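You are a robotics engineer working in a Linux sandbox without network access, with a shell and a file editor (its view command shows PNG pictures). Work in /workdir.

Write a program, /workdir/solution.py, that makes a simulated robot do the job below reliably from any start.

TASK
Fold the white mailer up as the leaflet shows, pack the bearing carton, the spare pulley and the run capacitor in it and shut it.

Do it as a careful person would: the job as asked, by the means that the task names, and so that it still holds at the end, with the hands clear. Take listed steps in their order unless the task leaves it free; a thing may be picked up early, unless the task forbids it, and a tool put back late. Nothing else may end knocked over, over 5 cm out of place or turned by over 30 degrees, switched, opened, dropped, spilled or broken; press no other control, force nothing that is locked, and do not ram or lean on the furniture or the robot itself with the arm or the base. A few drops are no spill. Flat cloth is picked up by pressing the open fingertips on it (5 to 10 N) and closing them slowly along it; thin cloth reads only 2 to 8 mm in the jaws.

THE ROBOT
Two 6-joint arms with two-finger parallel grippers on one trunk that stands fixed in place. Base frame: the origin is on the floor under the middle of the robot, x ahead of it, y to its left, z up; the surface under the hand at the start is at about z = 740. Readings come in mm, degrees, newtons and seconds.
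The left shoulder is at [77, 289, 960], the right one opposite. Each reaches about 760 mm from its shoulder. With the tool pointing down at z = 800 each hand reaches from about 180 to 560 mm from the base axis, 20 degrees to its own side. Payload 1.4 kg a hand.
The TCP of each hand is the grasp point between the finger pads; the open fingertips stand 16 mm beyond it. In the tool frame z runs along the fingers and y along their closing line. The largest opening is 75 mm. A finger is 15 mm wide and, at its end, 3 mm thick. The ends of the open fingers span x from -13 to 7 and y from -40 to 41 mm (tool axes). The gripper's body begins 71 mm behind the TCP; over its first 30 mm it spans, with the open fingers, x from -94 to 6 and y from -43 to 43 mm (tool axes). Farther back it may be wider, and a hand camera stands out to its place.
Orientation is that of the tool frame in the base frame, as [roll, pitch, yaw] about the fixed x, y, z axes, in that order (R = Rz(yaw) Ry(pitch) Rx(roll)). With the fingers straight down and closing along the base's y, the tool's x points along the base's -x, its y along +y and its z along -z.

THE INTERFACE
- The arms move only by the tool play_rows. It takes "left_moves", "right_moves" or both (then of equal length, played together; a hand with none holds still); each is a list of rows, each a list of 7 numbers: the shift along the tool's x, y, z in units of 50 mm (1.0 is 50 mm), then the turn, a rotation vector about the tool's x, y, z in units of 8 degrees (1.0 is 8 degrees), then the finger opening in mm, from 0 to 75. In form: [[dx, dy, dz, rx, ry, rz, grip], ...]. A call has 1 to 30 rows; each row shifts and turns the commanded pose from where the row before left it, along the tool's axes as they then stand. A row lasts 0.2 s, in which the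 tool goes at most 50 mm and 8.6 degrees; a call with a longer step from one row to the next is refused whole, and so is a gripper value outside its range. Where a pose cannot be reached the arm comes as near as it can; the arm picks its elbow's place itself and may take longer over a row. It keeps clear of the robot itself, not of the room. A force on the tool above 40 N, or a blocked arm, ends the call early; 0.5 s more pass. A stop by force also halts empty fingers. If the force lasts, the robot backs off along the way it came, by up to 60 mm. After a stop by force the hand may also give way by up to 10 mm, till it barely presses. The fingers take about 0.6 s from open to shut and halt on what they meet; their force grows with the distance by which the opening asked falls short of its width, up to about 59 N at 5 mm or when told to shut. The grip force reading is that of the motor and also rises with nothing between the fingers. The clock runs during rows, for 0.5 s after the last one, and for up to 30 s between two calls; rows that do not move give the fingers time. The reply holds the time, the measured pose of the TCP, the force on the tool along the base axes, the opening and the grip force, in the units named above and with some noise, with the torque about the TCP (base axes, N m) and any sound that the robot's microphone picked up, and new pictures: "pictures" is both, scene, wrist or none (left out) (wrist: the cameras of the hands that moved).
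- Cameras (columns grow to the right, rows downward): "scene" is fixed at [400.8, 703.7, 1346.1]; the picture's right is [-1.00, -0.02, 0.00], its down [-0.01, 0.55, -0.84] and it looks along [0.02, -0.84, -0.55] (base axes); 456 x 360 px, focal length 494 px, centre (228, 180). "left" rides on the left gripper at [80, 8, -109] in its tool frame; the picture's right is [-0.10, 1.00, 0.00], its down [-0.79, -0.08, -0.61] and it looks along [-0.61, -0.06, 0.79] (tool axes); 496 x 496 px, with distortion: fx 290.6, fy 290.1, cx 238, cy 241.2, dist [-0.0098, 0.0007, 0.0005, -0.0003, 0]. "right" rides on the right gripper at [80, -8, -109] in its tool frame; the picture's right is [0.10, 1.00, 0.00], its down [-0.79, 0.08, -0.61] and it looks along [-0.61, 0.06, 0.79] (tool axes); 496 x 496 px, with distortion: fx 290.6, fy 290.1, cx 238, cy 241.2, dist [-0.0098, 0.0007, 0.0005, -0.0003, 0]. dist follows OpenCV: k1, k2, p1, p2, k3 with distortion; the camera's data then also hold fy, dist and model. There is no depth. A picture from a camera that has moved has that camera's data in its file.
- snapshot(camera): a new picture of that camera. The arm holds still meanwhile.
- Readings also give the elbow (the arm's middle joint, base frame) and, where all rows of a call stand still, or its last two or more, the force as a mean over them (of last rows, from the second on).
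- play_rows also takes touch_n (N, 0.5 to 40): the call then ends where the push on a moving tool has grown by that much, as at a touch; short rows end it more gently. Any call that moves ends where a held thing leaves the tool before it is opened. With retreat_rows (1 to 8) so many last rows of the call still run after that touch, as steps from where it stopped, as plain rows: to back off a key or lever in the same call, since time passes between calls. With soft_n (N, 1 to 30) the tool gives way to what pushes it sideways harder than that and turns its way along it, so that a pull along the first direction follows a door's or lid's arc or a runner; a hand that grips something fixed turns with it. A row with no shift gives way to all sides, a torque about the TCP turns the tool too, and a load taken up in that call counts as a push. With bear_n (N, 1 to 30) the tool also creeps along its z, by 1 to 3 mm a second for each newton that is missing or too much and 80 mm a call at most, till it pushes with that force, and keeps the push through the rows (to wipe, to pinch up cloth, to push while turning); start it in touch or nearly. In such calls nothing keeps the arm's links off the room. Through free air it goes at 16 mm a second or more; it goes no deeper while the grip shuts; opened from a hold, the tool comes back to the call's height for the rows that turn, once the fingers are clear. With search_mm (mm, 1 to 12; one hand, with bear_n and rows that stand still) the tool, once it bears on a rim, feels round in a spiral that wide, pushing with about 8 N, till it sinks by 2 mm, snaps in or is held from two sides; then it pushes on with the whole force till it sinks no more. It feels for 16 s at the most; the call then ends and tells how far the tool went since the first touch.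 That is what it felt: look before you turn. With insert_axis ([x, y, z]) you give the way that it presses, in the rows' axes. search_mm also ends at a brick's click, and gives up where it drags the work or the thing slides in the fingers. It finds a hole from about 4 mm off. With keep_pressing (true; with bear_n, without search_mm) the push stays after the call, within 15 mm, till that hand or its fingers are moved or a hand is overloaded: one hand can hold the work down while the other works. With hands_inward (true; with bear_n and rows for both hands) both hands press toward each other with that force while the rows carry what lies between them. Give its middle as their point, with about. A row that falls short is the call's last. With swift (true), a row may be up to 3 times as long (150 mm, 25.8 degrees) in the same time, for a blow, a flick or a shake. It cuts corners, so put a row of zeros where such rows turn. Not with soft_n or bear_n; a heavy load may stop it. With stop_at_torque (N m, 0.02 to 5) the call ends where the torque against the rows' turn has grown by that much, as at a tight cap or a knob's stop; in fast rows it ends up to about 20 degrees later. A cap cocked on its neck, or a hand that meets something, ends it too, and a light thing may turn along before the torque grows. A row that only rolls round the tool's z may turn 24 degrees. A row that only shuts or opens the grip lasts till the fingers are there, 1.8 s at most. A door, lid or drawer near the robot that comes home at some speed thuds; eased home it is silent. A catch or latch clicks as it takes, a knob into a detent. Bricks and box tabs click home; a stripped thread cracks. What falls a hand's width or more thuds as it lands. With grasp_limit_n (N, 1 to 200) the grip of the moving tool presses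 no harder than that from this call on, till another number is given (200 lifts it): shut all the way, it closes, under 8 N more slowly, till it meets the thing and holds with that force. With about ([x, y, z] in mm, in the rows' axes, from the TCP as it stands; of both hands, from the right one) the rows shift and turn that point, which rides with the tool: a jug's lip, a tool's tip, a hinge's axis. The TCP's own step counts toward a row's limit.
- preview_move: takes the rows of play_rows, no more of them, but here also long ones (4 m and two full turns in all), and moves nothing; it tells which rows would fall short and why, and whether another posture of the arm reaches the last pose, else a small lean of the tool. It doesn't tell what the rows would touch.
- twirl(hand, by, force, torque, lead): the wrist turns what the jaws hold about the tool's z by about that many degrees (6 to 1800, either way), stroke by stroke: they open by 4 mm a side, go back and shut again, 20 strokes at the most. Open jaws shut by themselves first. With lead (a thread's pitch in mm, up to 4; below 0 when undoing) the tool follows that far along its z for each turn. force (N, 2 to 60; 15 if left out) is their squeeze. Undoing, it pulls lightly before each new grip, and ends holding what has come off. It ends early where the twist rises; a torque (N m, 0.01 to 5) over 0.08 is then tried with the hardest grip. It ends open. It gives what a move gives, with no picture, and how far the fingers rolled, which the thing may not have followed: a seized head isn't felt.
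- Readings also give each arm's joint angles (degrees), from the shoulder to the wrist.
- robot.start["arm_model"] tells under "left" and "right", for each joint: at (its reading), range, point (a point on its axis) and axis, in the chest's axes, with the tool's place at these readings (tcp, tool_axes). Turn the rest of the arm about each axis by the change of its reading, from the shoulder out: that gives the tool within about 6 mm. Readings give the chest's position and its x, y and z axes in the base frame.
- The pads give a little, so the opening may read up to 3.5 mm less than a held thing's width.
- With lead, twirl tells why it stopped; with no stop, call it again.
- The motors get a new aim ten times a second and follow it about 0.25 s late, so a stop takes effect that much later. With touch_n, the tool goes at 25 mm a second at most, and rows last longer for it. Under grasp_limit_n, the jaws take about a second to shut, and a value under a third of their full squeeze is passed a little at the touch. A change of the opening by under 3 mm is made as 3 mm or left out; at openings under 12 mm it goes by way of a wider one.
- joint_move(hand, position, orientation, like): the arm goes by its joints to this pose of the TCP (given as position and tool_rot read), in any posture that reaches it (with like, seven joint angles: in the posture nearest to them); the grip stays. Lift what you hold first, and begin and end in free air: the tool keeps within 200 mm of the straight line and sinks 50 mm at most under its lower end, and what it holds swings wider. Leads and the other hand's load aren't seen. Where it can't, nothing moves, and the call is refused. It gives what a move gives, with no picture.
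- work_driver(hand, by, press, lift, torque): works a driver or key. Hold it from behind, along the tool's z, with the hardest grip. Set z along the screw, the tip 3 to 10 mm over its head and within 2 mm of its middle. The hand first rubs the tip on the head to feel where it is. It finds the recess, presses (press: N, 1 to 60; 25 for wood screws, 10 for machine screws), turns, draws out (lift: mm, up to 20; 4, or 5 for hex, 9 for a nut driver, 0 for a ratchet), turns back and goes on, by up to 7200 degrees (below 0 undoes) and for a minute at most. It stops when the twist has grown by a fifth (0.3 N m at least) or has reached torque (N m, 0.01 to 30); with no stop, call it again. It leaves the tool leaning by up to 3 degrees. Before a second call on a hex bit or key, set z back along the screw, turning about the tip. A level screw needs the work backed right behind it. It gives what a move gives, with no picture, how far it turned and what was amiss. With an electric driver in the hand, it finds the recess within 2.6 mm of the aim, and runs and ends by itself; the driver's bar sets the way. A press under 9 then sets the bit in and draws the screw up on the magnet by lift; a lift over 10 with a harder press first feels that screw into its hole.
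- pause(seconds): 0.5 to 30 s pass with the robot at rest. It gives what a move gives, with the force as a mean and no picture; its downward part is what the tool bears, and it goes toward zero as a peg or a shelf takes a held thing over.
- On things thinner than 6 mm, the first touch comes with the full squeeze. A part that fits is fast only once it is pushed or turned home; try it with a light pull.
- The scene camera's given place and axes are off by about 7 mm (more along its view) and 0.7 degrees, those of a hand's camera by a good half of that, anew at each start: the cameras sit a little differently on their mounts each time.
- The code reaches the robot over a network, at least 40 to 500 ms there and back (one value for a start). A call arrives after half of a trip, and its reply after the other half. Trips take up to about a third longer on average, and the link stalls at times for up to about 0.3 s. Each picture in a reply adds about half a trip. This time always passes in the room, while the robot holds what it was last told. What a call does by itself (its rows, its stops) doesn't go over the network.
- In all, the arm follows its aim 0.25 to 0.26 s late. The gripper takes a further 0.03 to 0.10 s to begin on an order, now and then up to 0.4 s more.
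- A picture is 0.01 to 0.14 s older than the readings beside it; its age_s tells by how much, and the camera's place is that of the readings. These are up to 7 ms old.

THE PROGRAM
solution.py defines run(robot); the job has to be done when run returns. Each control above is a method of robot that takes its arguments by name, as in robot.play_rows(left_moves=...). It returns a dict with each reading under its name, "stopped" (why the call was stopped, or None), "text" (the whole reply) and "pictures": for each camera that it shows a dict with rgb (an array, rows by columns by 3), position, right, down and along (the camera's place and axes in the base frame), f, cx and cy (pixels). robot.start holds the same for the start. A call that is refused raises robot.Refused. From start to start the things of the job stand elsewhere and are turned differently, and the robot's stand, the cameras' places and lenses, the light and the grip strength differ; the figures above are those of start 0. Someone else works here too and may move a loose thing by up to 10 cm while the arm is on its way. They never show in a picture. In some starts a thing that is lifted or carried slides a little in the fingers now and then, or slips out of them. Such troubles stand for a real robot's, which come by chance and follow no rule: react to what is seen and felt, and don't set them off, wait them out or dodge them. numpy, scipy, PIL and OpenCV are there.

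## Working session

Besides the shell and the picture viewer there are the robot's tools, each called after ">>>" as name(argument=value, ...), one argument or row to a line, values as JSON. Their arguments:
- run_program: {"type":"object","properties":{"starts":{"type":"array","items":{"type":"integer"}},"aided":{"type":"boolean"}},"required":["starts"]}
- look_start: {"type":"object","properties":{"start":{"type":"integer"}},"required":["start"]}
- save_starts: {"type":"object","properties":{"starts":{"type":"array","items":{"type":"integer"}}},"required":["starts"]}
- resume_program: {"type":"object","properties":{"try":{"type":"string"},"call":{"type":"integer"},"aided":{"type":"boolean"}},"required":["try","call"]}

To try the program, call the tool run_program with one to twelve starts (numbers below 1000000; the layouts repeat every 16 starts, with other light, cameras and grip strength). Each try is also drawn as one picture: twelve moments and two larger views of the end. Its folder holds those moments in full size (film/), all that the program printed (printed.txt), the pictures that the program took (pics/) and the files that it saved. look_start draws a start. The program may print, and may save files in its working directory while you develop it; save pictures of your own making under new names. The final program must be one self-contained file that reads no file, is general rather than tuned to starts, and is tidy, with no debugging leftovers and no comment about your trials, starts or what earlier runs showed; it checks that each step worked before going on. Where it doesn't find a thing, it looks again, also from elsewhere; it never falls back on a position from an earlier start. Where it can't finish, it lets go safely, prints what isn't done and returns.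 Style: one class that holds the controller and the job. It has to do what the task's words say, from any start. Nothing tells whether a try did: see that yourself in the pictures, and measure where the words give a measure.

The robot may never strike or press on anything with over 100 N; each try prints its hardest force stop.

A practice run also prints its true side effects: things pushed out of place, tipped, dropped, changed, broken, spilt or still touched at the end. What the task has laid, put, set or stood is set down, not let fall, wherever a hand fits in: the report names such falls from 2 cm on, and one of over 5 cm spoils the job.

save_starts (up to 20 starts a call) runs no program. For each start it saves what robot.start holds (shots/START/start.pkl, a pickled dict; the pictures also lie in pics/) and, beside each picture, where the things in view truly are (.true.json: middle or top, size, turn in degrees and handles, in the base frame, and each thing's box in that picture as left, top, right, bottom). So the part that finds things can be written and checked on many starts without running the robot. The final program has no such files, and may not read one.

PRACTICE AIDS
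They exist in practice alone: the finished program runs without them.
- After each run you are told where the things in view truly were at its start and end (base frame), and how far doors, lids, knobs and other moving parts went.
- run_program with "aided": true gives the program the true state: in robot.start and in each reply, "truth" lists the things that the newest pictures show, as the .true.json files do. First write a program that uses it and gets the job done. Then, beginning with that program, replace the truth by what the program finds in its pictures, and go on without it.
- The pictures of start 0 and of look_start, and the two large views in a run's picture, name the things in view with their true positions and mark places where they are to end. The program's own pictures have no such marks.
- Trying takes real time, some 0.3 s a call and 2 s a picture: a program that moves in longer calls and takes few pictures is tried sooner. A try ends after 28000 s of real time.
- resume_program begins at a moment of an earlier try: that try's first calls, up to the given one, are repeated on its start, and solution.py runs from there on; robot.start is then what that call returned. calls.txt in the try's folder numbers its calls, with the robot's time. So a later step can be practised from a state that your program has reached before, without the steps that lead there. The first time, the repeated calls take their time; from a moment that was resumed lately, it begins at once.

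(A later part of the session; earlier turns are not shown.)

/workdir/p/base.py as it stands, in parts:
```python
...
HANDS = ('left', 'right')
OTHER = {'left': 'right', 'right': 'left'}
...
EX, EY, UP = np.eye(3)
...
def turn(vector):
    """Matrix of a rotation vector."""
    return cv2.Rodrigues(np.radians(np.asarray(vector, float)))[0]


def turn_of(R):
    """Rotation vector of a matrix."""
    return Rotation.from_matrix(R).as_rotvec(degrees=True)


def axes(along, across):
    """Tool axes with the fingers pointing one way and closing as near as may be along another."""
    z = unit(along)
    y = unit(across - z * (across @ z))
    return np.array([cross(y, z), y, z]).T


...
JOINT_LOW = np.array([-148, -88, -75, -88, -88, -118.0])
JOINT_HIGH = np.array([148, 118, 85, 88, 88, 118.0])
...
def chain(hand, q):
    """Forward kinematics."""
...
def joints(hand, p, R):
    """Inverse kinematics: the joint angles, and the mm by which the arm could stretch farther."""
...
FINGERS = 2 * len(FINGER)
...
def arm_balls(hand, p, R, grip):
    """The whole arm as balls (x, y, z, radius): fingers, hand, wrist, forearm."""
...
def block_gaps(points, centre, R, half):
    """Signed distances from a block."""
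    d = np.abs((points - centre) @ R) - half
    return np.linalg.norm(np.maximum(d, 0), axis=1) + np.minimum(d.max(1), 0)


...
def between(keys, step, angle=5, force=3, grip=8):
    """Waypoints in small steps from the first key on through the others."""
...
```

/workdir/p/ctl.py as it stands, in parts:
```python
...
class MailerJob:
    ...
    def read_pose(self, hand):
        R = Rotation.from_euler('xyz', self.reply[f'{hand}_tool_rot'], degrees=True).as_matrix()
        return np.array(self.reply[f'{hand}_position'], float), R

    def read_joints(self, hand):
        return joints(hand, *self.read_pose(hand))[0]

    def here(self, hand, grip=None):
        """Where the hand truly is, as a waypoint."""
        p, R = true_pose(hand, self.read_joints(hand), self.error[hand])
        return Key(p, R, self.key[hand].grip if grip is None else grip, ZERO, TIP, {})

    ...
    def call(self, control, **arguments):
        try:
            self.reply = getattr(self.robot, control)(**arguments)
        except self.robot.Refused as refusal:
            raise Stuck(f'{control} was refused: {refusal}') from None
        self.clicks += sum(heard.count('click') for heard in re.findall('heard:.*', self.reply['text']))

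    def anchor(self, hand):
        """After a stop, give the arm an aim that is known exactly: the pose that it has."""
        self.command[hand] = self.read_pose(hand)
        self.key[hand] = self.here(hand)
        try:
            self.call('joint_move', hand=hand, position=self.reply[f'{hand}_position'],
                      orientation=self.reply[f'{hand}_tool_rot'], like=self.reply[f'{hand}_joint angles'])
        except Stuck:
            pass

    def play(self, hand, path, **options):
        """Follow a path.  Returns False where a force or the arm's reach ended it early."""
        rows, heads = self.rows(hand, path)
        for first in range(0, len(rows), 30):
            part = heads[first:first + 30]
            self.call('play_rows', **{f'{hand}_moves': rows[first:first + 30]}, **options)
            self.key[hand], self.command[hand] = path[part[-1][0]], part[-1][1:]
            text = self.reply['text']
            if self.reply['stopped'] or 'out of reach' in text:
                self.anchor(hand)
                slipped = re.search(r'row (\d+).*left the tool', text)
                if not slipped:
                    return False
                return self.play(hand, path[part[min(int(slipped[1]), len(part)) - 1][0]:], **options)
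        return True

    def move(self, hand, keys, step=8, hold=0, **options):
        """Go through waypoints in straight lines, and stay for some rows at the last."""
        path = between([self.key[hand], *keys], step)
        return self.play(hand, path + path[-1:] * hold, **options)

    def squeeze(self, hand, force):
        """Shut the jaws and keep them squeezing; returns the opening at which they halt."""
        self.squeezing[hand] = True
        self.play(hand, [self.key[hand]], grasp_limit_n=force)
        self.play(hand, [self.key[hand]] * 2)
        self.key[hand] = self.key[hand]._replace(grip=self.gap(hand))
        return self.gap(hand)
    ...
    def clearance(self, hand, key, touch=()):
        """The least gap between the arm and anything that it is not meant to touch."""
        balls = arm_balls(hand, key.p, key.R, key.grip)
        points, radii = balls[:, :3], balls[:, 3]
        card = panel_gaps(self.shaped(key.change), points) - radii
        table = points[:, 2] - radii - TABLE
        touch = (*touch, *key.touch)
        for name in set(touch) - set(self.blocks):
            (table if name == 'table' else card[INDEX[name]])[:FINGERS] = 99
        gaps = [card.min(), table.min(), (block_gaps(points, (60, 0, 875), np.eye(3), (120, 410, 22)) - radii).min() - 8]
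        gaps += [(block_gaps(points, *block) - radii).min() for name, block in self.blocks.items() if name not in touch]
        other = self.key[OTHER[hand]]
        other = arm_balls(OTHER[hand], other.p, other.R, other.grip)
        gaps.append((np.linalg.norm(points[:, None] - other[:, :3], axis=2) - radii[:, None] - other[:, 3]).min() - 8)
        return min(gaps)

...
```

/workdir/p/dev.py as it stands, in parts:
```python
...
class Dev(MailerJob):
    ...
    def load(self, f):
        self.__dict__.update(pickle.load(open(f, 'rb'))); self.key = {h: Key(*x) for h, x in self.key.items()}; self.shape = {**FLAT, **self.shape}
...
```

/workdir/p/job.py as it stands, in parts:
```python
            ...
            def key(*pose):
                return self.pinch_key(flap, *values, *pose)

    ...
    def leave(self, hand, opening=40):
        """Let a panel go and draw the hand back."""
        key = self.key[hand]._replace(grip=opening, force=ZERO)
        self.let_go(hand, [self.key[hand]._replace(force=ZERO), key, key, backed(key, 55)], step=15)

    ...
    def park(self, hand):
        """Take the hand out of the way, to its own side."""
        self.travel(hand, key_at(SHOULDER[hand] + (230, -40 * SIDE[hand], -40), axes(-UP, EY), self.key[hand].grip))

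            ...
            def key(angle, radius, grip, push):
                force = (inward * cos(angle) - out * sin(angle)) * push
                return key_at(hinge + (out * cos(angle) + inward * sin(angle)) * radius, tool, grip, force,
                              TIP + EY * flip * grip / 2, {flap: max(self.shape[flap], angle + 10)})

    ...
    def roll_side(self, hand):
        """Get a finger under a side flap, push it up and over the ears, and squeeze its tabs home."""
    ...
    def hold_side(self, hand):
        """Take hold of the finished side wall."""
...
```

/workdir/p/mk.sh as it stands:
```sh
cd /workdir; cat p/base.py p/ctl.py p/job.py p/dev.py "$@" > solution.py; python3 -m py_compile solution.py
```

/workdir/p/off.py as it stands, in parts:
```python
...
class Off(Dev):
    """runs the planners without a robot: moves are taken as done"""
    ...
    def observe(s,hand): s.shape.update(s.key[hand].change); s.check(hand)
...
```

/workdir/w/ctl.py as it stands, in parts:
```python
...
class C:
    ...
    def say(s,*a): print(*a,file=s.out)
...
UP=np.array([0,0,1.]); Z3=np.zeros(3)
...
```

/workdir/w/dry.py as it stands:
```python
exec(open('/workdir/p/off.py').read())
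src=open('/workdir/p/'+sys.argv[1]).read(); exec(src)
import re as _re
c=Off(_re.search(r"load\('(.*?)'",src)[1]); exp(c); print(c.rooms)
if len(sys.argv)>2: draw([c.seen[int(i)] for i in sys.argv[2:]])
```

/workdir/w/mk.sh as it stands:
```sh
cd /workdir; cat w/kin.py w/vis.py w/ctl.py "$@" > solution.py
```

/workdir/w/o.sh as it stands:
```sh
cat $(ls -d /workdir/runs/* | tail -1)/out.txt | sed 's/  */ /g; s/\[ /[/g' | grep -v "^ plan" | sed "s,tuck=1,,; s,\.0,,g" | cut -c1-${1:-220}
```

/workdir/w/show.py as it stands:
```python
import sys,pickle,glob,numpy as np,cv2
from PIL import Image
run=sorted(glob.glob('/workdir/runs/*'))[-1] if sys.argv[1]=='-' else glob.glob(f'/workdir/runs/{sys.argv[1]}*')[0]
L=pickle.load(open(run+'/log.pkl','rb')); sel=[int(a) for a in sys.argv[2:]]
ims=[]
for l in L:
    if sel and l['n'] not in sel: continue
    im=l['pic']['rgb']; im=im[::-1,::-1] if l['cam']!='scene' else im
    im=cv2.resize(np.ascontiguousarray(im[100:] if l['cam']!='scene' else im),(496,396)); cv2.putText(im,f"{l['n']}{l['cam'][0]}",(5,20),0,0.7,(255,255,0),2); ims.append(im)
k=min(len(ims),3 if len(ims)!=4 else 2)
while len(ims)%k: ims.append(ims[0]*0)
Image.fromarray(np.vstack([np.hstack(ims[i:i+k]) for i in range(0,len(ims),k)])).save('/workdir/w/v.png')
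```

```bash
cd /workdir; cat w/vis.py; grep -n "def calibrate" -A60 w/ctl.py; ls runs | tail -5; sh w/o.sh 60
```

```text
from scipy.ndimage import map_coordinates
from scipy.optimize import least_squares
TABLE=740.; CARD=3.
OUTLINE=[[(11,-121.6),(89,-121.6)],[(92,-119.6),(119.5,-117.7),(144.5,-104.3),(144.5,-66)],[(146,-60.4),(156,-60.4)],[(158,-56.4),(223.9,-53.2),(223.9,-43)],[(223.9,-19),(223.9,19)],[(223.9,43),(223.9,53.2),(158,56.4)],[(156,60.4),(146,60.4)],[(144.5,66),(144.5,104.6),(119.8,118.2),(96,120)],[(96,128.2),(106.5,135),(117.5,146),(126.2,157.7),(136.1,173.5),(136.1,211.8),(84,230.3)],[(77.6,239),(77.6,273),(74.8,283.5),(67,291.3),(56.5,294.2),(0,294.2)]]
CREASES=[[(0,-59),(85,-59)],[(0,59),(85,59)],[(0,121.9),(78,121.9)],[(0,237),(75,237)],[(90,-115),(90,-66)],[(90,66),(90,115)],[(82,130),(82,228)]]
def along(lines,step):
    P=[];N=[]
    for line in lines:
        for a,b in zip(np.array(line,float),np.array(line[1:],float)):
            l=np.linalg.norm(b-a); d=(b-a)/l
            for t in np.linspace(2.5,l-2.5,max(1,int(l/step))):
                for s in (1,-1): P.append([s*(a+d*t)[0],(a+d*t)[1],0]); N.append([s*d[1],-d[0],0])
    return np.array(P),np.array(N)
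EP,EN=along(OUTLINE,4); CP,CN=along(CREASES,5)
def camR(p):
    U,_,V=np.linalg.svd(np.c_[p['right'],p['down'],p['along']]); return U@V
def project(p,t,R,P):
    d=(P-t)@R; z=np.maximum(d[...,2],1); x=d[...,0]/z; y=d[...,1]/z
    if 'dist' in p:
        k=p['dist']; r2=np.minimum(x*x+y*y,4); s=1+k[0]*r2+k[1]*r2*r2
        x,y=x*s+2*k[2]*x*y+k[3]*(r2+2*x*x), y*s+k[2]*(r2+2*y*y)+2*k[3]*x*y
    return np.stack([p['f']*x+p['cx'],p.get('fy',p['f'])*y+p['cy']],-1)
def fit_blank(p,t,R,ranges=(45,30,18,10,5,3,3),sd=(10,4)):
    """camera pose (t,R) in the frame of the flat blank's top face"""
    im=cv2.GaussianBlur(p['rgb'].astype('f4'),(0,0),0.7); t0,Ra=t,R; pw=1/np.repeat(sd,3)**2.
    for rg in ranges:
        P,N=(np.r_[EP,CP],np.r_[EN,CN]) if rg<=5 else (EP,EN)
        uv=project(p,t,R,P); tn=project(p,t,R,P+np.cross([0,0,1],N))-uv; tn/=np.linalg.norm(tn,axis=1)[:,None]+1e-9
        n=np.c_[tn[:,1],-tn[:,0]]; n*=np.sign(np.sum(n*(project(p,t,R,P+N)-uv),1))[:,None]
        s=np.arange(-rg-4,rg+4.01,0.5); Q=uv[:,None,None]+n[:,None,None]*s[None,:,None,None]+tn[:,None,None]*np.array([-1.5,0,1.5])[:,None]
        r,b=[map_coordinates(im[...,c],[Q[...,1],Q[...,0]],order=1,cval=np.nan).mean(-1) for c in (0,2)]
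        gr=b[:,7:-9]-b[:,9:-7]; bi=b[:,2:-14]; bo=b[:,16:]; ro=r[:,16:]; ri=r[:,2:-14]
        ok=(ro/(bo+1)>1.3*ri/(bi+1))&(bi>1.3*bo)&(ro>0.45*ri)&(gr>6); k=len(EP)
        gr[k:]=(b[k:,:-16]+b[k:,16:])/2-(b[k:,8:-8]+b[k:,6:-10]+b[k:,10:-6])/3
        ok[k:]=((b[k:].min(1)>0.75*b[k:].max(1))&(b[k:].min(1)>75))[:,None]&(gr[k:]>3)
        gr=np.nan_to_num(gr); sc=gr*ok; k=np.clip(sc.argmax(1),1,sc.shape[1]-2); i=np.arange(len(P))
        a_,b_,c_=[gr[i,k+j] for j in(-1,0,1)]
        e=s[8:-8][k]+0.5*np.clip((a_-c_)/(2*(a_-2*b_+c_)-1e-6),-1,1); good=sc.max(1)>0
        if good.sum()<15: return None
        tgt=(uv+n*e[:,None])[good]; P=P[good]; n=n[good]
        for it in range(4):
            res=lambda x:np.sum((project(p,t+x[:3],rv(x[3:])@R,P)-tgt)*n,1)
            r0=res(np.zeros(6)); J=np.array([(res(d*1e-3)-r0)/1e-3 for d in np.eye(6)]).T
            w=1/(1+(r0/max(0.5,rg/6))**2); H=J.T@(J*w[:,None]); x0=np.r_[t-t0,logR(R@Ra.T)]; lam=pw*rg**2/3
            x=-np.linalg.solve(H+np.diag(lam),J.T@(w*r0)+lam*x0); t=t+x[:3]; R=rv(x[3:])@R
    return dict(t=t,R=R,H=H,n=int((abs(r0)<0.8).sum()),m=float(np.median(abs(r0))))
MASSES=((1.47,1),(0.98,2),(0.47,3),(0.4,4),(0.7,5))
def wrist_torque(h,q):
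    p,R,S,E,F,W=fk(h,q,True); ay=Rz(q[0])[:,1]; a5=np.cross((W-F)/74,ay); c=W+R@[5,0,75]
    m=lambda r,a:9.81e-3*np.cross(r,[0,0,-1])@a
    return np.array([0,0,0,0.7*m(c-F,ay)+0.6*m(W-F,ay),0.7*m(c-W,a5),0])
# x: mount shift(3) mount turn(3) joint offsets(6) base shift(3) base tilt(2) sag(2)
CAL_MEAN=np.r_[np.zeros(17),0.8,1.7]; CAL_SD=np.r_[2,2,2.5,.5,.5,.5,1.5,1.,1.,4,2,2,15,15,10,.7,.7,.3,.4]
def true_pose(h,q,x):
    p,R=fk(h,q+x[6:12]+np.r_[0,0,0,x[17:19],0]*wrist_torque(h,q)); B=np.array([60,300*SG[h],920.]); Q=rv([x[15],x[16],0])
    return Q@(p-B)+B+x[12:15],Q@R
def read_q(h,p,R,x):
    B=np.array([60,300*SG[h],920.]); Q=rv([x[15],x[16],0]); q=ik(h,Q.T@(p-B-x[12:15])+B,Q.T@R)[0]-x[6:12]
    return q-np.r_[0,0,0,x[17:19],0]*wrist_torque(h,q)
def cam_pose(h,q,x,mount):
    p,R=true_pose(h,q,x); return p+R@(mount[0]+x[:3]),R@mount[1]@rv(x[3:6])
def solve_cal(views,mounts,X,box):
    """views: (hand,q,fit). returns X, box"""
    W=[]
    for h,q,f in views:
        Cv=np.linalg.inv(f['H']/1.0+1e-6*np.eye(6))+np.diag([.5,.5,.5,.1,.1,.1])**2; W.append(np.linalg.cholesky(np.linalg.inv(Cv)).T)
    def res(z):
        out=[(z[:19]-CAL_MEAN)/CAL_SD,(z[19:38]-CAL_MEAN)/CAL_SD]; Rb=Rz(z[40]); c=np.r_[z[38:40],TABLE+CARD]
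        for (h,q,f),w in zip(views,W):
            t,R=cam_pose(h,q,z[:19] if h=='left' else z[19:38],mounts[h])
            out.append(w@np.r_[Rb.T@(t-c)-f['t'],logR(Rb.T@R@f['R'].T)])
        return np.concatenate(out)
    r=least_squares(res,np.r_[X['left'],X['right'],box],loss='soft_l1',f_scale=2,x_scale=np.r_[CAL_SD,CAL_SD,5,5,1],max_nfev=15); z=r.x
    return {'left':z[:19],'right':z[19:38]},z[38:],np.linalg.norm(r.fun[38:].reshape(-1,6),axis=1)
78:    def calibrate(s):
79-        v=s.verbose; s.verbose=False
80-        park={'left':([280,380,950],ori(0)),'right':([280,-400,950],ori(0))}
81-        for h in HANDS: s.view(h,s.r.start['pictures'][h])
82-        s.play(**{h:s.jline(h,*park[h]) for h in HANDS})
83-        for h in ('right','left'):
84-            ctr=s.B([0,30,0]); az=np.degrees(np.arctan2(ctr[1]-300*SG[h],ctr[0]-60))
85-            for roll,pitch,side in ((-90,0,0),(-60,-10,25),(-40,15,-25),(0,-20,0),(0,15,0),(45,-10,-25),(60,15,20),(90,0,0)):
86-                best=None
87-                for dp in (0,10,20,30):
88-                  for dist in (270,240,300):
89-                    for sh in (0,-40,40,-80):
90-                        R=ori(az,pitch+dp,side,roll); cam=ctr+Rz(az)@[sh,0,0]-R@np.array([-0.42,0,0.9])*dist; p=cam-R@[80,0,-109]
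91-                        if best is None and s.margin(h,p,R)>6 and p[2]>820 and cam[0]>215 and p[0]>200: best=(p,R)
92-                if best: s.jgo(h,*best); r=s.view(h,s.snap(h))
93-            s.jgo(h,*park[h])
94-        s.say('cal',s.X,s.box,solve_cal(s.views,s.mount,s.X,s.box)[2]); s.keep(); s.verbose=v; s.say('n',s.n)
95-def things(t):
96-    if isinstance(t,dict): t=t.get('things',t)
97-    return {x['name'].replace('white mailer ',''):x for x in t}
98-def bori(c,az,pitch=0,side=0,roll=0): return ori(c.box[2]+az,pitch,side,roll)
99-def tipto(c,h,P,R=None,g=None,off=(0,0,16),j=False,**k):
100-    R=c.aim(h)[1] if R is None else R
101-    return (c.jgo if j else c.go)(h,c.B(P)-R@off,R,g,**k)
102-def tippath(c,h,pts,off=(0,0,16),step=10,**opt):
103-    P=[]; f=(*c.aim(h),c.grip[h])
104-    for x in pts:
105-        R=x[1] if len(x)>1 and x[1] is not None else f[1]
106-        P+=c.line(h,c.B(x[0])-R@off,R,x[2] if len(x)>2 else None,step=step,frm=f); f=P[-1]
107-    return c.play(opt,**{h:P})
108-def fpath(c,h,pts,off=(0,0,16),step=8,**opt):
109-    """pts: (P,F[,R[,g]]) in box frame"""
110-    P=[]; f=(*c.aim(h),c.grip[h]); F0=c.force[h]
111-    for x in pts:
112-        R=x[2] if len(x)>2 and x[2] is not None else f[1]; F1=Rz(c.box[2])@np.array(x[1],float)
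113-        st=min(step,max(1e-3,np.linalg.norm(c.B(x[0])-R@off-f[0]))/max(1,np.ceil(np.linalg.norm(F1-F0)/2.5))*1.001)
114-        L=c.line(h,c.B(x[0])-R@off,R,x[3] if len(x)>3 else None,step=st,frm=f,astep=5); n=max(len(L),int(np.ceil(np.linalg.norm(F1-F0)/2.5))); L=L+L[-1:]*(n-len(L))
115-        P+=[(*l,F0+(F1-F0)*(i+1)/n) for i,l in enumerate(L)]; f=P[-1]; F0=F1
116-    return c.play(opt,**{h:P})
117-
118-UP=np.array([0,0,1.]); Z3=np.zeros(3)
119-def body_pts(h,p,R,g=75):
120-    q=ik(h,p,R)[0]; _,_,S,E,F,W=fk(h,q,True)
121-    L=np.array([[x,y,z] for x in(-94,6) for y in(-43,43) for z in(-71,-101)]+[[x,y*(g/2+26),-55] for x in(-70,6) for y in(-1,1)]+[[80,0,-109],[-44,0,-130]])
122-    return np.r_[p+L@R.T,[W,F]],np.r_[np.zeros(12),18,32,40,40]
123-def clear(h,p,R,g=75):
124-    P,r=body_pts(h,p,R,g); d=np.maximum(np.abs(P-[60,0,875])-[120,410,22],0)
125-    return min((np.linalg.norm(d,axis=1)-r).min()-15,(P[:,2]-r).min()-TABLE)
126-def score(c,h,W): return min(min(c.margin(h,w[0],w[1]),clear(h,w[0],w[1],w[2])/2) for w in W)
127-def interp(keys,step=8,astep=5,fstep=3,gstep=8):
128-    out=[]
129-    for a,b in zip(keys,keys[1:]):
130-        w=logR(a[1].T@b[1]); n=int(max(1,*np.ceil([np.linalg.norm(b[0]-a[0])/step,np.linalg.norm(w)/astep,np.linalg.norm(b[3]-a[3])/fstep,abs(b[2]-a[2])/gstep])))
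131-        for t in np.arange(1,n+1)/n: out.append((a[0]+(b[0]-a[0])*t,a[1]@rv(w*t),a[2]+(b[2]-a[2])*t,a[3]+(b[3]-a[3])*t,b[4]))
132-    return out
133-def cur(c,h,g=None): return (*c.aim(h),c.grip[h] if g is None else g,c.force[h],np.array([0,0,16.]))
134-def run_keys(c,h,keys,shut=False,g0=None,hold=0,step=8,**opt):
135-    P=interp([cur(c,h,g0)]+keys,step); P+=P[-1:]*hold
136-    if shut: P=[(p,R,0,F,o) for p,R,g,F,o in P]
137-    return c.play(opt,**{h:P})
138-class Crease:
034_start0
035_start0
036_start0
037_start0
038_start0
# 304 l tips [-88 -14 108] [-88 -14 109] err [3 -3 -1] g1/0 
# 306 l tips [-96 -10 42] [-67 -11 91] err [0 0 3] g57/1 [40
# 308 l tips [-95 -13 31] [-54 -13 66] err [0 -3 -5] g54/2 [
# 310 l tips [-94 -17 29] [-64 -16 55] err [1 -6 -7] g40/1 [
# 312 l tips [-92 -17 28] [-50 -17 48] err [3 -6 -5] g47/0 [
# 314 l tips [-89 -18 24] [-57 -19 30] err [6 -8 -7] g32/1 [
TXT 315 ['stopped in row 4 (left hand): the held thing left 
# 318 l tips [-89 -13 25] [-67 -13 25] err [5 -3 -2] g22/1 [
TXT 319 ['heard: click, click', 'stopped in row 2 (left hand
# 324 l tips [-92 -13 22] [-83 -13 22] err [2 -2 -4] g9/59 [
# 328 l tips [-93 -14 16] [-84 -14 16] err [2 -4 -10] g9/5 [
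# 332 l tips [-121 -12 87] [-61 -12 87] err [0 -2 -4] g60/0 
# 341 r tips [66 13 97] [106 15 95] err [-8 26 28] g40/0 [40
TXT 342 ['right hand out of reach, approached as far as the 
Traceback (most recent call last):
 File "solution.py", line 890, in run
 try: exp(c)
 ~~~^^^
 File "solution.py", line 900, in exp
 c.roll_side('right')
 ~~~~~~~~~~~^^^^^^^^^
 File "solution.py", line 777, in roll_side
 self.travel(hand, keys[0])
 ~~~~~~~~~~~^^^^^^^^^^^^^^^
 File "solution.py", line 513, in travel
 raise Stuck(f'the {hand} arm was stopped on its way')
<run_path>.Stuck: the right arm was stopped on its way

n 343
```

```bash
cd /workdir; sh w/o.sh 330 | tail -16 | head -5; python3 w/show.py - 339 340 341; ls runs/038_start0 runs/038_start0/film; tail -12 runs/038_start0/calls.txt | cut -c1-200
```

```text
TXT 342 ['right hand out of reach, approached as far as the arm can: row 5 (row 5: the arm would meet the other arm; short by 3 mm and 1 degrees)']
Traceback (most recent call last):
 File "solution.py", line 890, in run
 try: exp(c)
 ~~~^^^
runs/038_start0:
calls.txt
film
film.png
log.pkl
out.txt
pics
printed.txt
solution.py
st298.pkl
st299.pkl
st300.pkl
st301.pkl
st302.pkl
st303.pkl
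st304.pkl
st305.pkl
st306.pkl
st307.pkl
st308.pkl
st309.pkl
st310.pkl
st311.pkl
st312.pkl
st313.pkl
st314.pkl
st315.pkl
st316.pkl
st317.pkl
st318.pkl
st319.pkl
st320.pkl
st321.pkl
st322.pkl
st323.pkl
st324.pkl
st325.pkl
st326.pkl
st327.pkl
st328.pkl
st329.pkl
st330.pkl
st331.pkl
st332.pkl
st333.pkl
st334.pkl
st335.pkl
st336.pkl
st337.pkl
st338.pkl
st339.pkl
st340.pkl
st341.pkl
st342.pkl
st343.pkl

runs/038_start0/film:
00_521s.png
01_521s.png
02_521s.png
03_521s.png
04_549s.png
05_549s.png
06_566s.png
07_566s.png
08_576s.png
09_576s.png
10_579s.png
11_579s.png
332 566.1 s snapshot
333 567.1 s play_rows
334 569.3 s play_rows
335 570.4 s play_rows
336 571.4 s play_rows
337 572.8 s play_rows
338 576.1 s play_rows
339 576.2 s snapshot
340 576.3 s snapshot
341 576.4 s snapshot
342 578.1 s play_rows
343 578.8 s joint_move
```

View /workdir/w/v.png

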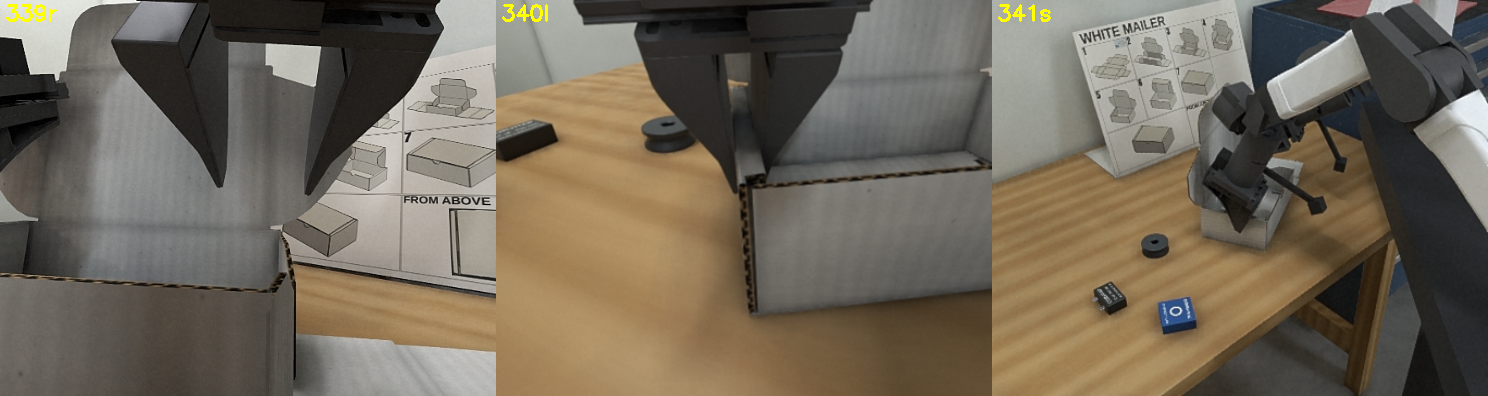

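```bash
cd /workdir; cat > w/t.py <<'E'
exec(open('/workdir/p/off.py').read())
for n in (334,336,337,338,342,343):
    c=Off(f'/workdir/runs/038_start0/st{n}.pkl')
    B={h:arm_balls(h,c.key[h].p,c.key[h].R,c.key[h].grip) for h in HANDS}
    D=np.linalg.norm(B['left'][:,None,:3]-B['right'][None,:,:3],axis=2)-B['left'][:,None,3]-B['right'][None,:,3]
    i,j=np.unravel_index(D.argmin(),D.shape)
    # as commanded
    Bc={h:arm_balls(h,*c.command[h],c.key[h].grip) for h in HANDS}
    Dc=np.linalg.norm(Bc['left'][:,None,:3]-Bc['right'][None,:,:3],axis=2)-Bc['left'][:,None,3]-Bc['right'][None,:,3]
    ic,jc=np.unravel_index(Dc.argmin(),Dc.shape)
    print(n,round(D.min()),i-FINGERS,j-FINGERS,'cmd',round(Dc.min()),ic-FINGERS,jc-FINGERS,[joints(h,*c.command[h])[0].round() for h in HANDS], c.shape['x'],c.shape['y'],c.shape['yaw'])
print(c.error)
E
python3 w/t.py; cat start0/pics/000_scene.true.json | head -50
```

```text
334 95 3 2 cmd 104 -2 2 [array([-47.,  53., -16.,  33.,  12., -25.]), array([ 17.,  26.,  62., -32., -20.,  20.])] 419.5731681289892 -153.53840511752068 -107.188638596053
336 95 3 2 cmd 108 3 2 [array([-47.,  53., -16.,  33.,  12., -25.]), array([ 17.,  26.,  62., -32., -20.,  20.])] 419.5731681289892 -153.53840511752068 -107.188638596053
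337 95 3 2 cmd 112 0 2 [array([-47.,  56., -14.,  35.,  11., -25.]), array([ 17.,  26.,  62., -32., -20.,  20.])] 419.5731681289892 -153.53840511752068 -107.188638596053
338 98 3 -21 cmd 108 0 -21 [array([-47.,  56., -14.,  35.,  11., -25.]), array([ 22.,   8.,  67., -26., -25.,  23.])] 419.5731681289892 -153.53840511752068 -107.188638596053
342 29 0 -38 cmd 50 0 -40 [array([-47.,  56., -14.,  35.,  11., -25.]), array([ 18.,   6.,  52., -24.,  -3.,  38.])] 421.09363921563755 -156.3485462471713 -106.61310630101732
343 29 0 -38 cmd 50 0 -40 [array([-47.,  56., -14.,  35.,  11., -25.]), array([ 18.,   6.,  52., -24.,  -3.,  38.])] 421.09363921563755 -156.3485462471713 -106.61310630101732
{'left': array([-1.3, -1.8, -0.6, -0.1, -0.3, -0.1,  0.3,  0.4, -0.1, -1.9, -0.2, -1.9,  4.4,  0.1, -0.3, -0.3, -0.5,  0.9,  1.4]), 'right': array([-0.7,  2.8,  2.3, -0.2,  0.3, -0.2,  0.2,  0.2,  0.8, -5.7, -0.7, -0.5, -4.4, -0.1,  3. ,  0.5, -1. ,  0.9,  1.6])}cat: start0/pics/000_scene.true.json: No such file or directory
```

View /workdir/runs/038_start0/film/09_576s.png

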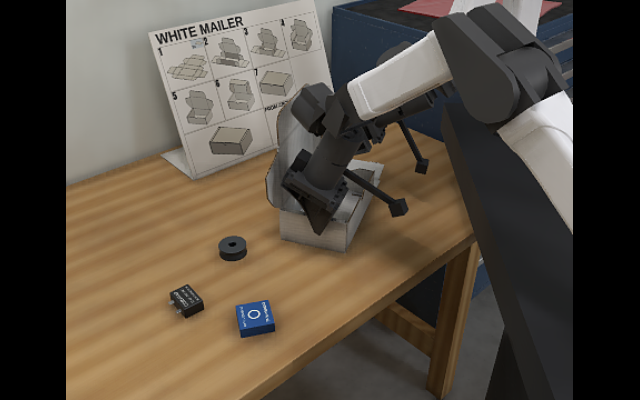

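```bash
cd /workdir; cat > w/t.py <<'E'
exec(open('/workdir/p/off.py').read())
L=pickle.load(open('/workdir/runs/038_start0/log.pkl','rb'))
for l in L[-4:]:
    r=l['read']; print(l['n'],r['right_position'],r['right_tool_rot'],r['right_ft_force'],r['right_moment'],r['right_joint angles'],r['right_elbow'])
c=Off(f'/workdir/runs/038_start0/st341.pkl')
print(c.command['right'][0], joints('right',*c.command['right'])[0])
r=L[-1]['read']; R=Rotation.from_euler('xyz',r['right_tool_rot'],degrees=True).as_matrix(); p=np.array(r['right_position'])
print(joints('right',p,R)[0]); ch=chain('right',joints('right',p,R)[0]); print(ch.wrist,ch.forearm,p+R@(80,0,-109))
print(L[-1]['read']['text'])
E
python3 w/t.py; cat runs/038_start0/printed.txt | tail
```

```text
332 [398.4, -252.4, 762.1] [-176.8, 46.8, 169.5] [-0.2, -0.4, 0.2] [-0.01, 0.03, -0.01] [16.3, 24.2, 0.0, 150.4, -37.0, 112.2, 19.4] [182.8, -264.1, 1201.1]
339 [388.0, -239.4, 824.5] [178.8, 55.5, 165.0] [0.3, 0.4, -0.7] [0.01, -0.05, -0.01] [21.5, 7.4, 0.0, 156.9, -34.3, 118.2, 22.5] [110.0, -279.9, 1222.0]
340 [388.0, -239.4, 824.5] [178.8, 55.5, 165.0] [0.3, 0.4, -0.7] [0.01, -0.05, -0.01] [21.5, 7.4, 0.0, 156.9, -34.3, 118.2, 22.5] [110.0, -279.9, 1222.0]
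341 [388.0, -239.4, 824.5] [178.8, 55.5, 165.0] [0.3, 0.4, -0.7] [0.01, -0.05, -0.01] [21.5, 7.4, 0.0, 156.9, -34.3, 118.2, 22.5] [110.0, -279.9, 1222.0]
[ 358.1 -239.9  797.9] [ 21.9   8.2  66.9 -25.8 -25.4  23.5]
[ 21.5   7.4  66.8 -34.1 -28.3  22.5]
[ 278.8 -213.7  954.9] [ 226.1 -234.5 1002.5] [ 256.9 -206.6  820.3]
time_s: 576.1
left_position: [420.5, -59.0, 783.6]
left_tool_rot: [178.3, 23.4, 160.8]
left_ft_force: [0.1, 0.2, 10.5]
left_moment: [0.07, 0.14, 0.04]
left_finger_gap: 8.7
left_grasp_force: 59.3
left_joint angles: [46.7, 52.6, 0.0, 73.8, 33.3, 102.1, 25.7]
left_elbow: [217.9, 133.0, 1119.9]
right_position: [388.0, -239.4, 824.5]
right_tool_rot: [178.8, 55.5, 165.0]
right_ft_force: [0.3, 0.4, -0.7]
right_moment: [0.01, -0.05, -0.01]
right_finger_gap: 39.9
right_grasp_force: 0.1
right_joint angles: [21.5, 7.4, 0.0, 156.9, -34.3, 118.2, 22.5]
right_elbow: [110.0, -279.9, 1222.0]
right joints allow a turn about the tool's z of: [90.0, -150.0]
chest position: [-0.2, 0.1, 959.9]
chest axes: [[1.0, 0.0, 0.0001], [0.0, 1.0, 0.0], [-0.0001, 0.0, 1.0]]
stops so far: 2, the hardest at 40 N
```

```bash
cd /workdir; cat > w/t.py <<'E'
exec(open('/workdir/p/off.py').read())
L=pickle.load(open('/workdir/runs/038_start0/log.pkl','rb'))
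for l in L:
    r=l['read']; print(l['n'],r['right_ft_force'],r['right_joint angles'],r['left_ft_force'],r['left_joint angles'])
E
python3 w/t.py; sed -n 299,332p runs/038_start0/calls.txt | tr '\n' ';'
```

```text
304 [0.0, -0.6, 6.9] [16.4, 24.1, 0.0, 150.5, -36.9, 111.7, 19.8] [-2.2, 3.3, 0.8] [34.8, 31.1, 0.0, 119.3, -24.7, 69.1, 44.4]
306 [-2.3, -0.8, 8.3] [16.4, 24.1, 0.0, 150.5, -36.8, 111.8, 19.1] [-0.3, 2.2, 3.0] [32.8, 45.0, 0.0, 121.9, -49.9, 62.0, 54.6]
308 [-1.0, -1.0, 7.4] [16.4, 24.1, 0.0, 150.5, -36.8, 111.8, 19.1] [0.3, 1.1, 1.4] [37.6, 40.7, 0.0, 114.0, -23.4, 72.8, 41.1]
310 [0.0, -0.9, 7.0] [16.3, 24.1, 0.0, 150.5, -36.7, 112.0, 19.2] [1.8, -1.0, 4.3] [37.2, 41.0, 0.0, 115.1, -24.4, 72.6, 40.5]
312 [-0.5, -0.1, 6.6] [16.4, 24.1, 0.0, 150.5, -36.7, 112.0, 19.2] [1.8, -0.2, 2.9] [42.4, 41.1, 0.0, 103.6, -2.7, 84.3, 33.2]
314 [-1.4, -0.4, 6.6] [16.3, 24.1, 0.0, 150.5, -36.7, 112.2, 19.3] [0.1, 0.6, 1.5] [46.4, 45.4, 0.0, 92.1, 13.7, 95.1, 28.7]
318 [0.0, -0.3, 0.7] [16.3, 24.2, 0.0, 150.4, -37.7, 112.9, 19.4] [-2.2, 2.0, 2.9] [48.6, 50.0, 0.0, 81.9, 25.0, 103.5, 27.2]
324 [0.2, 0.0, 0.5] [16.2, 24.2, 0.0, 150.4, -37.2, 112.5, 19.6] [-0.5, -0.7, -0.8] [47.9, 49.8, 0.0, 82.9, 24.5, 103.9, 26.6]
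328 [-1.0, -0.1, -0.2] [16.2, 24.2, 0.0, 150.4, -37.0, 112.4, 19.5] [1.5, -1.9, 5.7] [47.8, 50.1, 0.0, 84.1, 23.0, 103.7, 26.5]
330 [-0.2, -0.4, 0.2] [16.3, 24.2, 0.0, 150.4, -37.0, 112.2, 19.4] [-1.5, 0.8, -0.4] [47.6, 43.3, 0.0, 78.8, 34.8, 104.3, 25.9]
331 [-0.2, -0.4, 0.2] [16.3, 24.2, 0.0, 150.4, -37.0, 112.2, 19.4] [-1.5, 0.8, -0.4] [47.6, 43.3, 0.0, 78.8, 34.8, 104.3, 25.9]
332 [-0.2, -0.4, 0.2] [16.3, 24.2, 0.0, 150.4, -37.0, 112.2, 19.4] [-1.5, 0.8, -0.4] [47.6, 43.3, 0.0, 78.8, 34.8, 104.3, 25.9]
339 [0.3, 0.4, -0.7] [21.5, 7.4, 0.0, 156.9, -34.3, 118.2, 22.5] [0.1, 0.2, 10.5] [46.7, 52.6, 0.0, 73.8, 33.3, 102.1, 25.7]
340 [0.3, 0.4, -0.7] [21.5, 7.4, 0.0, 156.9, -34.3, 118.2, 22.5] [0.1, 0.2, 10.5] [46.7, 52.6, 0.0, 73.8, 33.3, 102.1, 25.7]
341 [0.3, 0.4, -0.7] [21.5, 7.4, 0.0, 156.9, -34.3, 118.2, 22.5] [0.1, 0.2, 10.5] [46.7, 52.6, 0.0, 73.8, 33.3, 102.1, 25.7]
299 528.9 s play_rows;300 530.0 s play_rows;301 532.4 s play_rows;302 533.6 s play_rows;303 538.5 s play_rows;304 538.6 s snapshot;305 541.0 s play_rows;306 541.1 s snapshot;307 543.2 s play_rows;308 543.2 s snapshot;309 545.0 s play_rows;310 545.0 s snapshot;311 547.1 s play_rows;312 547.2 s snapshot;313 549.1 s play_rows;314 549.1 s snapshot;315 551.7 s play_rows;316 552.4 s joint_move;317 553.2 s play_rows;318 553.2 s snapshot;319 554.7 s play_rows;320 555.5 s joint_move;321 556.5 s play_rows;322 558.1 s play_rows;323 559.1 s play_rows;324 559.2 s snapshot;325 560.5 s play_rows;326 561.4 s play_rows;327 563.4 s play_rows;328 563.5 s snapshot;329 565.9 s play_rows;330 565.9 s snapshot;331 566.0 s snapshot;332 566.1 s snapshot;
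```

```bash
cd /workdir; python3 - <<'E'
s=open('p/ctl.py').read()
old=s[s.index("    def anchor(self, hand):"):s.index("    def move(self, hand, keys")]
new='''    def anchor(self, hand):
        """Give the arm an aim that is known exactly: the pose that it has."""
        self.command[hand] = self.read_pose(hand)
        self.key[hand] = self.here(hand)
        try:
            self.call('joint_move', hand=hand, position=self.reply[f'{hand}_position'],
                      orientation=self.reply[f'{hand}_tool_rot'], like=self.reply[f'{hand}_joint angles'])
        except Stuck:
            pass

    def recover(self, hand):
        """A stop makes both arms drop their aims; take them up again, and let the other hand push as before."""
        other, key = OTHER[hand], self.key[OTHER[hand]]
        self.anchor(hand)
        self.command[other] = self.read_pose(other)
        if key.force.any():
            rows, heads = self.rows(other, between([self.here(other), key], 8))
            self.call('play_rows', **{f'{other}_moves': rows[:30]})
            self.command[other] = self.read_pose(other) if self.reply['stopped'] else heads[:30][-1][1:]

    def play(self, hand, path, **options):
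        """Follow a path.  Returns False where a force or the arm's reach ended it early."""
        rows, heads = self.rows(hand, path)
        for first in range(0, len(rows), 30):
            part = heads[first:first + 30]
            self.call('play_rows', **{f'{hand}_moves': rows[first:first + 30]}, **options)
            self.key[hand], self.command[hand] = path[part[-1][0]], part[-1][1:]
            text = self.reply['text']
            if self.reply['stopped'] or 'out of reach' in text:
                self.recover(hand)
                slipped = re.search(r'row (\\d+).*left the tool', text)
                if not slipped:
                    return False
                return self.play(hand, path[part[min(int(slipped[1]), len(part)) - 1][0]:], **options)
        return True

'''
s=s.replace(old,new); open('p/ctl.py','w').write(s)
E
cat > p/x4.py <<'E'
def exp(c):
    rng=np.random.default_rng(1); D=[]
    def goto(h,q):
        ch=chain(h,q); c.call('joint_move',hand=h,position=list(map(float,ch.p)),orientation=list(map(float,Rotation.from_matrix(ch.R).as_euler('xyz',degrees=True)))); c.command[h]=(ch.p,ch.R)
    def prev(h,q0,q1,n=28):
        p,R=c.command[h]; rows=[]; Q=[]
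        for t in np.arange(1,n+1)/n:
            q=q0+(q1-q0)*t; g=chain(h,q); w=turn_of(R.T@g.R); rows.append([float(v) for v in (*(R.T@(g.p-p)/50),*(w/8),75)]); p,R=g.p,g.R; Q.append(q)
        r=c.robot.preview_move(**{h+'_moves':rows}); return r['text'],Q
    c.say(prev('right',c.read_joints('right'),c.read_joints('left')+(50,0,0,0,0,0))[0])
    for k in range(5):
        pl=np.array([rng.uniform(340,420),rng.uniform(-30,80),rng.uniform(900,960)]); Rl=turn(UP*rng.uniform(-40,10))@turn(-EY*rng.uniform(0,45))@turn(EX*rng.uniform(-40,0))@axes(-UP,EY)@turn(UP*rng.uniform(-90,90))
        try:
            goto('right',joints('right',np.array([330,-330,950.]),axes(-UP,EY))[0]); goto('left',joints('left',pl,Rl)[0])
        except Stuck: continue
        q0=joints('right',*c.command['right'])[0]; ql=joints('left',*c.command['left'])[0]; n=0
        while n<45:
            body=k==4
            p=pl+rng.normal(0,50,3)+(0,-30,0) if not body else np.array([rng.uniform(120,330),rng.uniform(-420,-100),rng.uniform(750,900)])
            R=turn(UP*rng.uniform(-10,50))@turn(-EY*rng.uniform(-15,60))@turn(EX*rng.uniform(-20,55))@axes(-UP,EY)@turn(UP*rng.uniform(-110,110))
            q1,st=joints('right',p,R)
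            if st<5 or (q1<JOINT_LOW+2).any() or (q1>JOINT_HIGH-2).any(): continue
            n+=1; txt,Q=prev('right',q0,q1); m=re.search(r'row (\d+): ([^;]*)',txt)
            if m and int(m[1])>1:
                i=int(m[1])-1; D.append((m[2],ql,Q[i-1],Q[i]))
            elif not m: D.append(('free',ql,Q[-1],None))
    pickle.dump(D,open('D.pkl','wb'))
    import collections; c.say(collections.Counter(d[0] for d in D))
E
sh p/mk.sh p/x4.py
```

```text
(no output)
```

>>> run_program(
  starts=[0],
)

```text
start 0: the program ran to its end; ended at 23 s after 236 calls; force stops 0; side effects: none; picture: runs/039_start0/film.png
truly, at the start (base frame, mm): white mailer middle [374.0, -138.0, 741.0], turned -129.0 degrees; bearing carton middle [509.0, 118.0, 749.0], turned 107.0 degrees; white mailer inside top [377.0, -140.0, 743.0], turned -129.0 degrees; spare pulley middle [564.0, -58.0, 749.0], turned -30.0 degrees; run capacitor middle [620.0, 89.0, 750.0], turned -49.0 degrees; white mailer right outer wall middle [296.0, -235.0, 741.0], turned to -0.0 degrees (shut 90.0, open 0.0); white mailer back wall middle [445.0, -195.0, 741.0], turned to -0.0 degrees (shut 90.0, open 0.0); white mailer left front ear middle [378.0, 9.0, 741.0], turned to -0.0 degrees (shut 90.0, open 0.0); white mailer right back ear middle [371.0, -284.0, 741.0], turned to 0.0 degrees (shut 90.0, open 0.0); white mailer right wall top middle [274.0, -262.0, 741.0], turned to 0.0 degrees (shut 90.0, open 0.0); white mailer front wall middle [304.0, -81.0, 741.0], turned to 0.0 degrees (shut 90.0, open 0.0); white mailer right front ear middle [232.0, -172.0, 741.0], turned to -0.0 degrees (shut 90.0, open 0.0); white mailer right inner wall middle [252.0, -289.0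, 741.0], turned to 0.0 degrees (shut 90.0, open 0.0); white mailer left outer wall middle [453.0, -40.0, 741.0], turned to -0.0 degrees (shut 90.0, open 0.0); white mailer lid middle [514.0, -250.0, 741.0], turned to -0.0 degrees (shut 90.0, open 0.0); white mailer right lid wing middle [448.0, -333.0, 741.0], turned to 0.0 degrees (shut 90.0, open 0.0)
truly, at the end (base frame, mm): white mailer middle [374.0, -138.0, 741.0], turned -129.0 degrees; bearing carton middle [509.0, 118.0, 749.0], turned 107.0 degrees; white mailer inside top [377.0, -140.0, 743.0], turned -129.0 degrees; spare pulley middle [564.0, -58.0, 749.0], turned -30.0 degrees; run capacitor middle [620.0, 89.0, 750.0], turned -49.0 degrees; white mailer left front ear middle [378.0, 9.0, 741.0], turned to -0.0 degrees (shut 90.0, open 0.0); white mailer right back ear middle [371.0, -284.0, 741.0], turned to 0.0 degrees (shut 90.0, open 0.0); white mailer right inner wall middle [252.0, -289.0, 741.0], turned to 0.0 degrees (shut 90.0, open 0.0); white mailer right wall top middle [274.0, -262.0, 741.0], turned to 0.0 degrees (shut 90.0, open 0.0); white mailer right outer wall middle [296.0, -235.0, 741.0], turned to -0.0 degrees (shut 90.0, open 0.0); white mailer right lid wing middle [448.0, -333.0, 741.0], turned to 0.0 degrees (shut 90.0, open 0.0); white mailer left outer wall middle [453.0, -40.0, 741.0], turned to -0.0 degrees (shut 90.0, open 0.0); white mailer left wall top middle [475.0, -13.0, 741.0], turned to 0.0 degrees (shut 90.0, open 0.0); white mailer front wall middle [304.0, -81.0, 741.0], turned to 0.0 degrees (shut 90.0, open 0.0); white mailer left inner wall middle [496.0, 13.0, 741.0], turned to 0.0 degrees (shut 90.0, open 0.0); white mailer back wall middle [445.0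, -195.0, 741.0], turned to -0.0 degrees (shut 90.0, open 0.0)
truly, parts that move: white mailer right outer wall turns from 90 (shut) to 0 (open) degrees: -0 at the start, -0 to -0 on the way, -0 at the end; white mailer back wall turns from 90 (shut) to 0 (open) degrees: -0 at the start, -0 to -0 on the way, -0 at the end; white mailer left front ear turns from 90 (shut) to 0 (open) degrees: -0 at the start, -0 to -0 on the way, -0 at the end; white mailer right back ear turns from 90 (shut) to 0 (open) degrees: 0 at the start, 0 to 0 on the way, 0 at the end; white mailer right wall top turns from 90 (shut) to 0 (open) degrees: 0 at the start, 0 to 0 on the way, 0 at the end; white mailer front wall turns from 90 (shut) to 0 (open) degrees: 0 at the start, 0 to 0 on the way, 0 at the end; white mailer right front ear turns from 90 (shut) to 0 (open) degrees: -0 at the start, -0 to -0 on the way, -0 at the end; white mailer right inner wall turns from 90 (shut) to 0 (open) degrees: 0 at the start, 0 to 0 on the way, 0 at the end
```

```bash
cd /workdir; sh w/o.sh 400
```

```text
every row is in reach
Counter({'free': 130, 'the arm would meet the other arm': 74, "the arm would meet the robot's body": 21})
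n 10
```

```bash
cd /workdir; cat > w/t.py <<'E'
exec(open('/workdir/p/off.py').read())
D=pickle.load(open('/workdir/runs/039_start0/D.pkl','rb'))
def balls(h,q): ch=chain(h,q); return arm_balls(h,ch.p,ch.R,75)
def dist(ql,qr):
    A,B=balls('left',ql),balls('right',qr); M=np.linalg.norm(A[:,None,:3]-B[None,:,:3],axis=2)-A[:,None,3]-B[None,:,3]; i,j=np.unravel_index(M.argmin(),M.shape); return round(M.min()),int(i-FINGERS),int(j-FINGERS)
def pl(q):
    B=balls('right',q); g=block_gaps(B[:,:3],(60,0,875),np.eye(3),(120,410,22))-B[:,3]; return round(g.min()),int(g.argmin()-FINGERS),tuple(B[g.argmin(),:3].round().astype(int).tolist())
print(sorted([dist(d[1],d[3]) for d in D if 'other' in d[0]])[::-1])
print('free',sorted([dist(d[1],d[2]) for d in D if 'body' not in d[0]])[:20])
print('body',sorted([pl(d[3]) for d in D if 'body' in d[0]])[::-1])
print('free',sorted([pl(d[2]) for d in D])[:8])
E
python3 w/t.py
```

```text
[(38, -13, 8), (37, -1, 14), (32, -19, 2), (30, 2, 9), (26, -9, 2), (20, 2, 5), (20, 0, 0), (19, 14, 11), (18, 0, 10), (17, 1, 15), (14, 2, 14), (14, 1, 14), (14, 0, 2), (13, 1, 2), (11, -16, 8), (9, 0, 13), (9, -15, -21), (8, 0, 2), (7, 1, -21), (7, -20, 12), (4, 1, 8), (4, 0, 14), (4, -5, -21), (3, -1, 14), (1, 0, 14), (0, 0, 14), (-1, 0, -21), (-1, -1, -3), (-2, -21, 2), (-3, 2, -1), (-5, 2, -37), (-5, 1, 2), (-5, 0, -21), (-5, -12, 0), (-6, -19, -23), (-6, -21, 2), (-9, -21, 5), (-9, -21, 2), (-10, -9, -35), (-10, -21, 5), (-11, -1, 5), (-12, -21, -21), (-13, 0, 2), (-13, -5, 9), (-14, 7, 11), (-14, 0, -21), (-15, 3, 2), (-15, 0, 9), (-15, 0, 2), (-16, 0, -21), (-16, -1, 13), (-17, 1, -23), (-17, 0, 0), (-17, -2, -28), (-17, -11, 0), (-18, 0, -10), (-18, -5, 13), (-19, -1, 7), (-20, 5, 2), (-20, 2, 2), (-20, 0, -25), (-20, -5, 3), (-22, 3, -25), (-22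, 1, 8), (-23, 2, 8), (-23, -7, 1), (-24, 5, 5), (-24, -2, 3), (-27, 1, 5), (-27, 1, 1), (-27, -2, 5), (-27, -2, 1), (-28, 1, 8), (-34, -6, 9)]
free [(-28, -5, 9), (-27, -1, 1), (-25, -3, 0), (-25, 5, 5), (-24, -6, 1), (-24, 0, 2), (-21, -21, -22), (-21, -1, 3), (-21, 0, 8), (-20, -4, 11), (-20, -1, 5), (-20, -1, 12), (-20, 9, 11), (-19, -7, 5), (-19, -3, 1), (-19, 3, -21), (-19, 7, 11), (-18, -23, -22), (-18, -3, -2), (-18, -2, 0)]
body [(29, -20, (187, -343, 927)), (9, -4, (201, -354, 893)), (7, 11, (138, -274, 923)), (7, -4, (184, -299, 835)), (6, 8, (179, -434, 852)), (1, 11, (145, -232, 917)), (-1, -28, (186, -198, 901)), (-3, -39, (141, -281, 896)), (-5, 8, (194, -332, 893)), (-5, 6, (194, -364, 857)), (-8, 12, (179, -409, 901)), (-9, 11, (184, -177, 844)), (-14, -22, (177, -136, 856)), (-20, -24, (171, -121, 878)), (-22, -35, (163, -252, 874)), (-22, -35, (163, -390, 872)), (-25, -3, (167, -314, 877)), (-26, -35, (117, -228, 876)), (-29, 11, (125, -147, 863)), (-35, 11, (116, -335, 881)), (-39, 11, (73, -121, 877))]
free [(-36, 11, (132, -150, 870)), (-32, 11, (83, -122, 884)), (-28, 11, (123, -340, 888)), (-25, -34, (131, -210, 876)), (-24, 11, (175, -11, 882)), (-21, -25, (168, -120, 880)), (-20, -8, (169, -293, 879)), (-16, -38, (168, -252, 868))]
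```

```bash
cd /workdir; sed -i 's/radii\[:, None\] - other\[:, 3\]).min() - 8)/radii[:, None] - other[:, 3]).min() - 25)/' p/ctl.py
cat > p/x2.py <<'E'
def exp(c):
    c.load('/workdir/runs/038_start0/st332.pkl')
    if hasattr(c,'robot'): c.recover('left')
    c.hold_side('left')
    c.leave('right')
    c.observe('right')
    c.roll_side('right')
    c.leave('left')
    c.park('left')
    c.observe('right')
E
python3 w/dry.py x2.py && sh p/mk.sh p/x2.py
```

```text
  plan l [ 0. 27.] [-1. -5. 25.]
  plan r [ 0.  18.5] [-1.  0. 52. 20. 28.]
[('hold the side wall', 27), ('roll the right wall', 18)]
```

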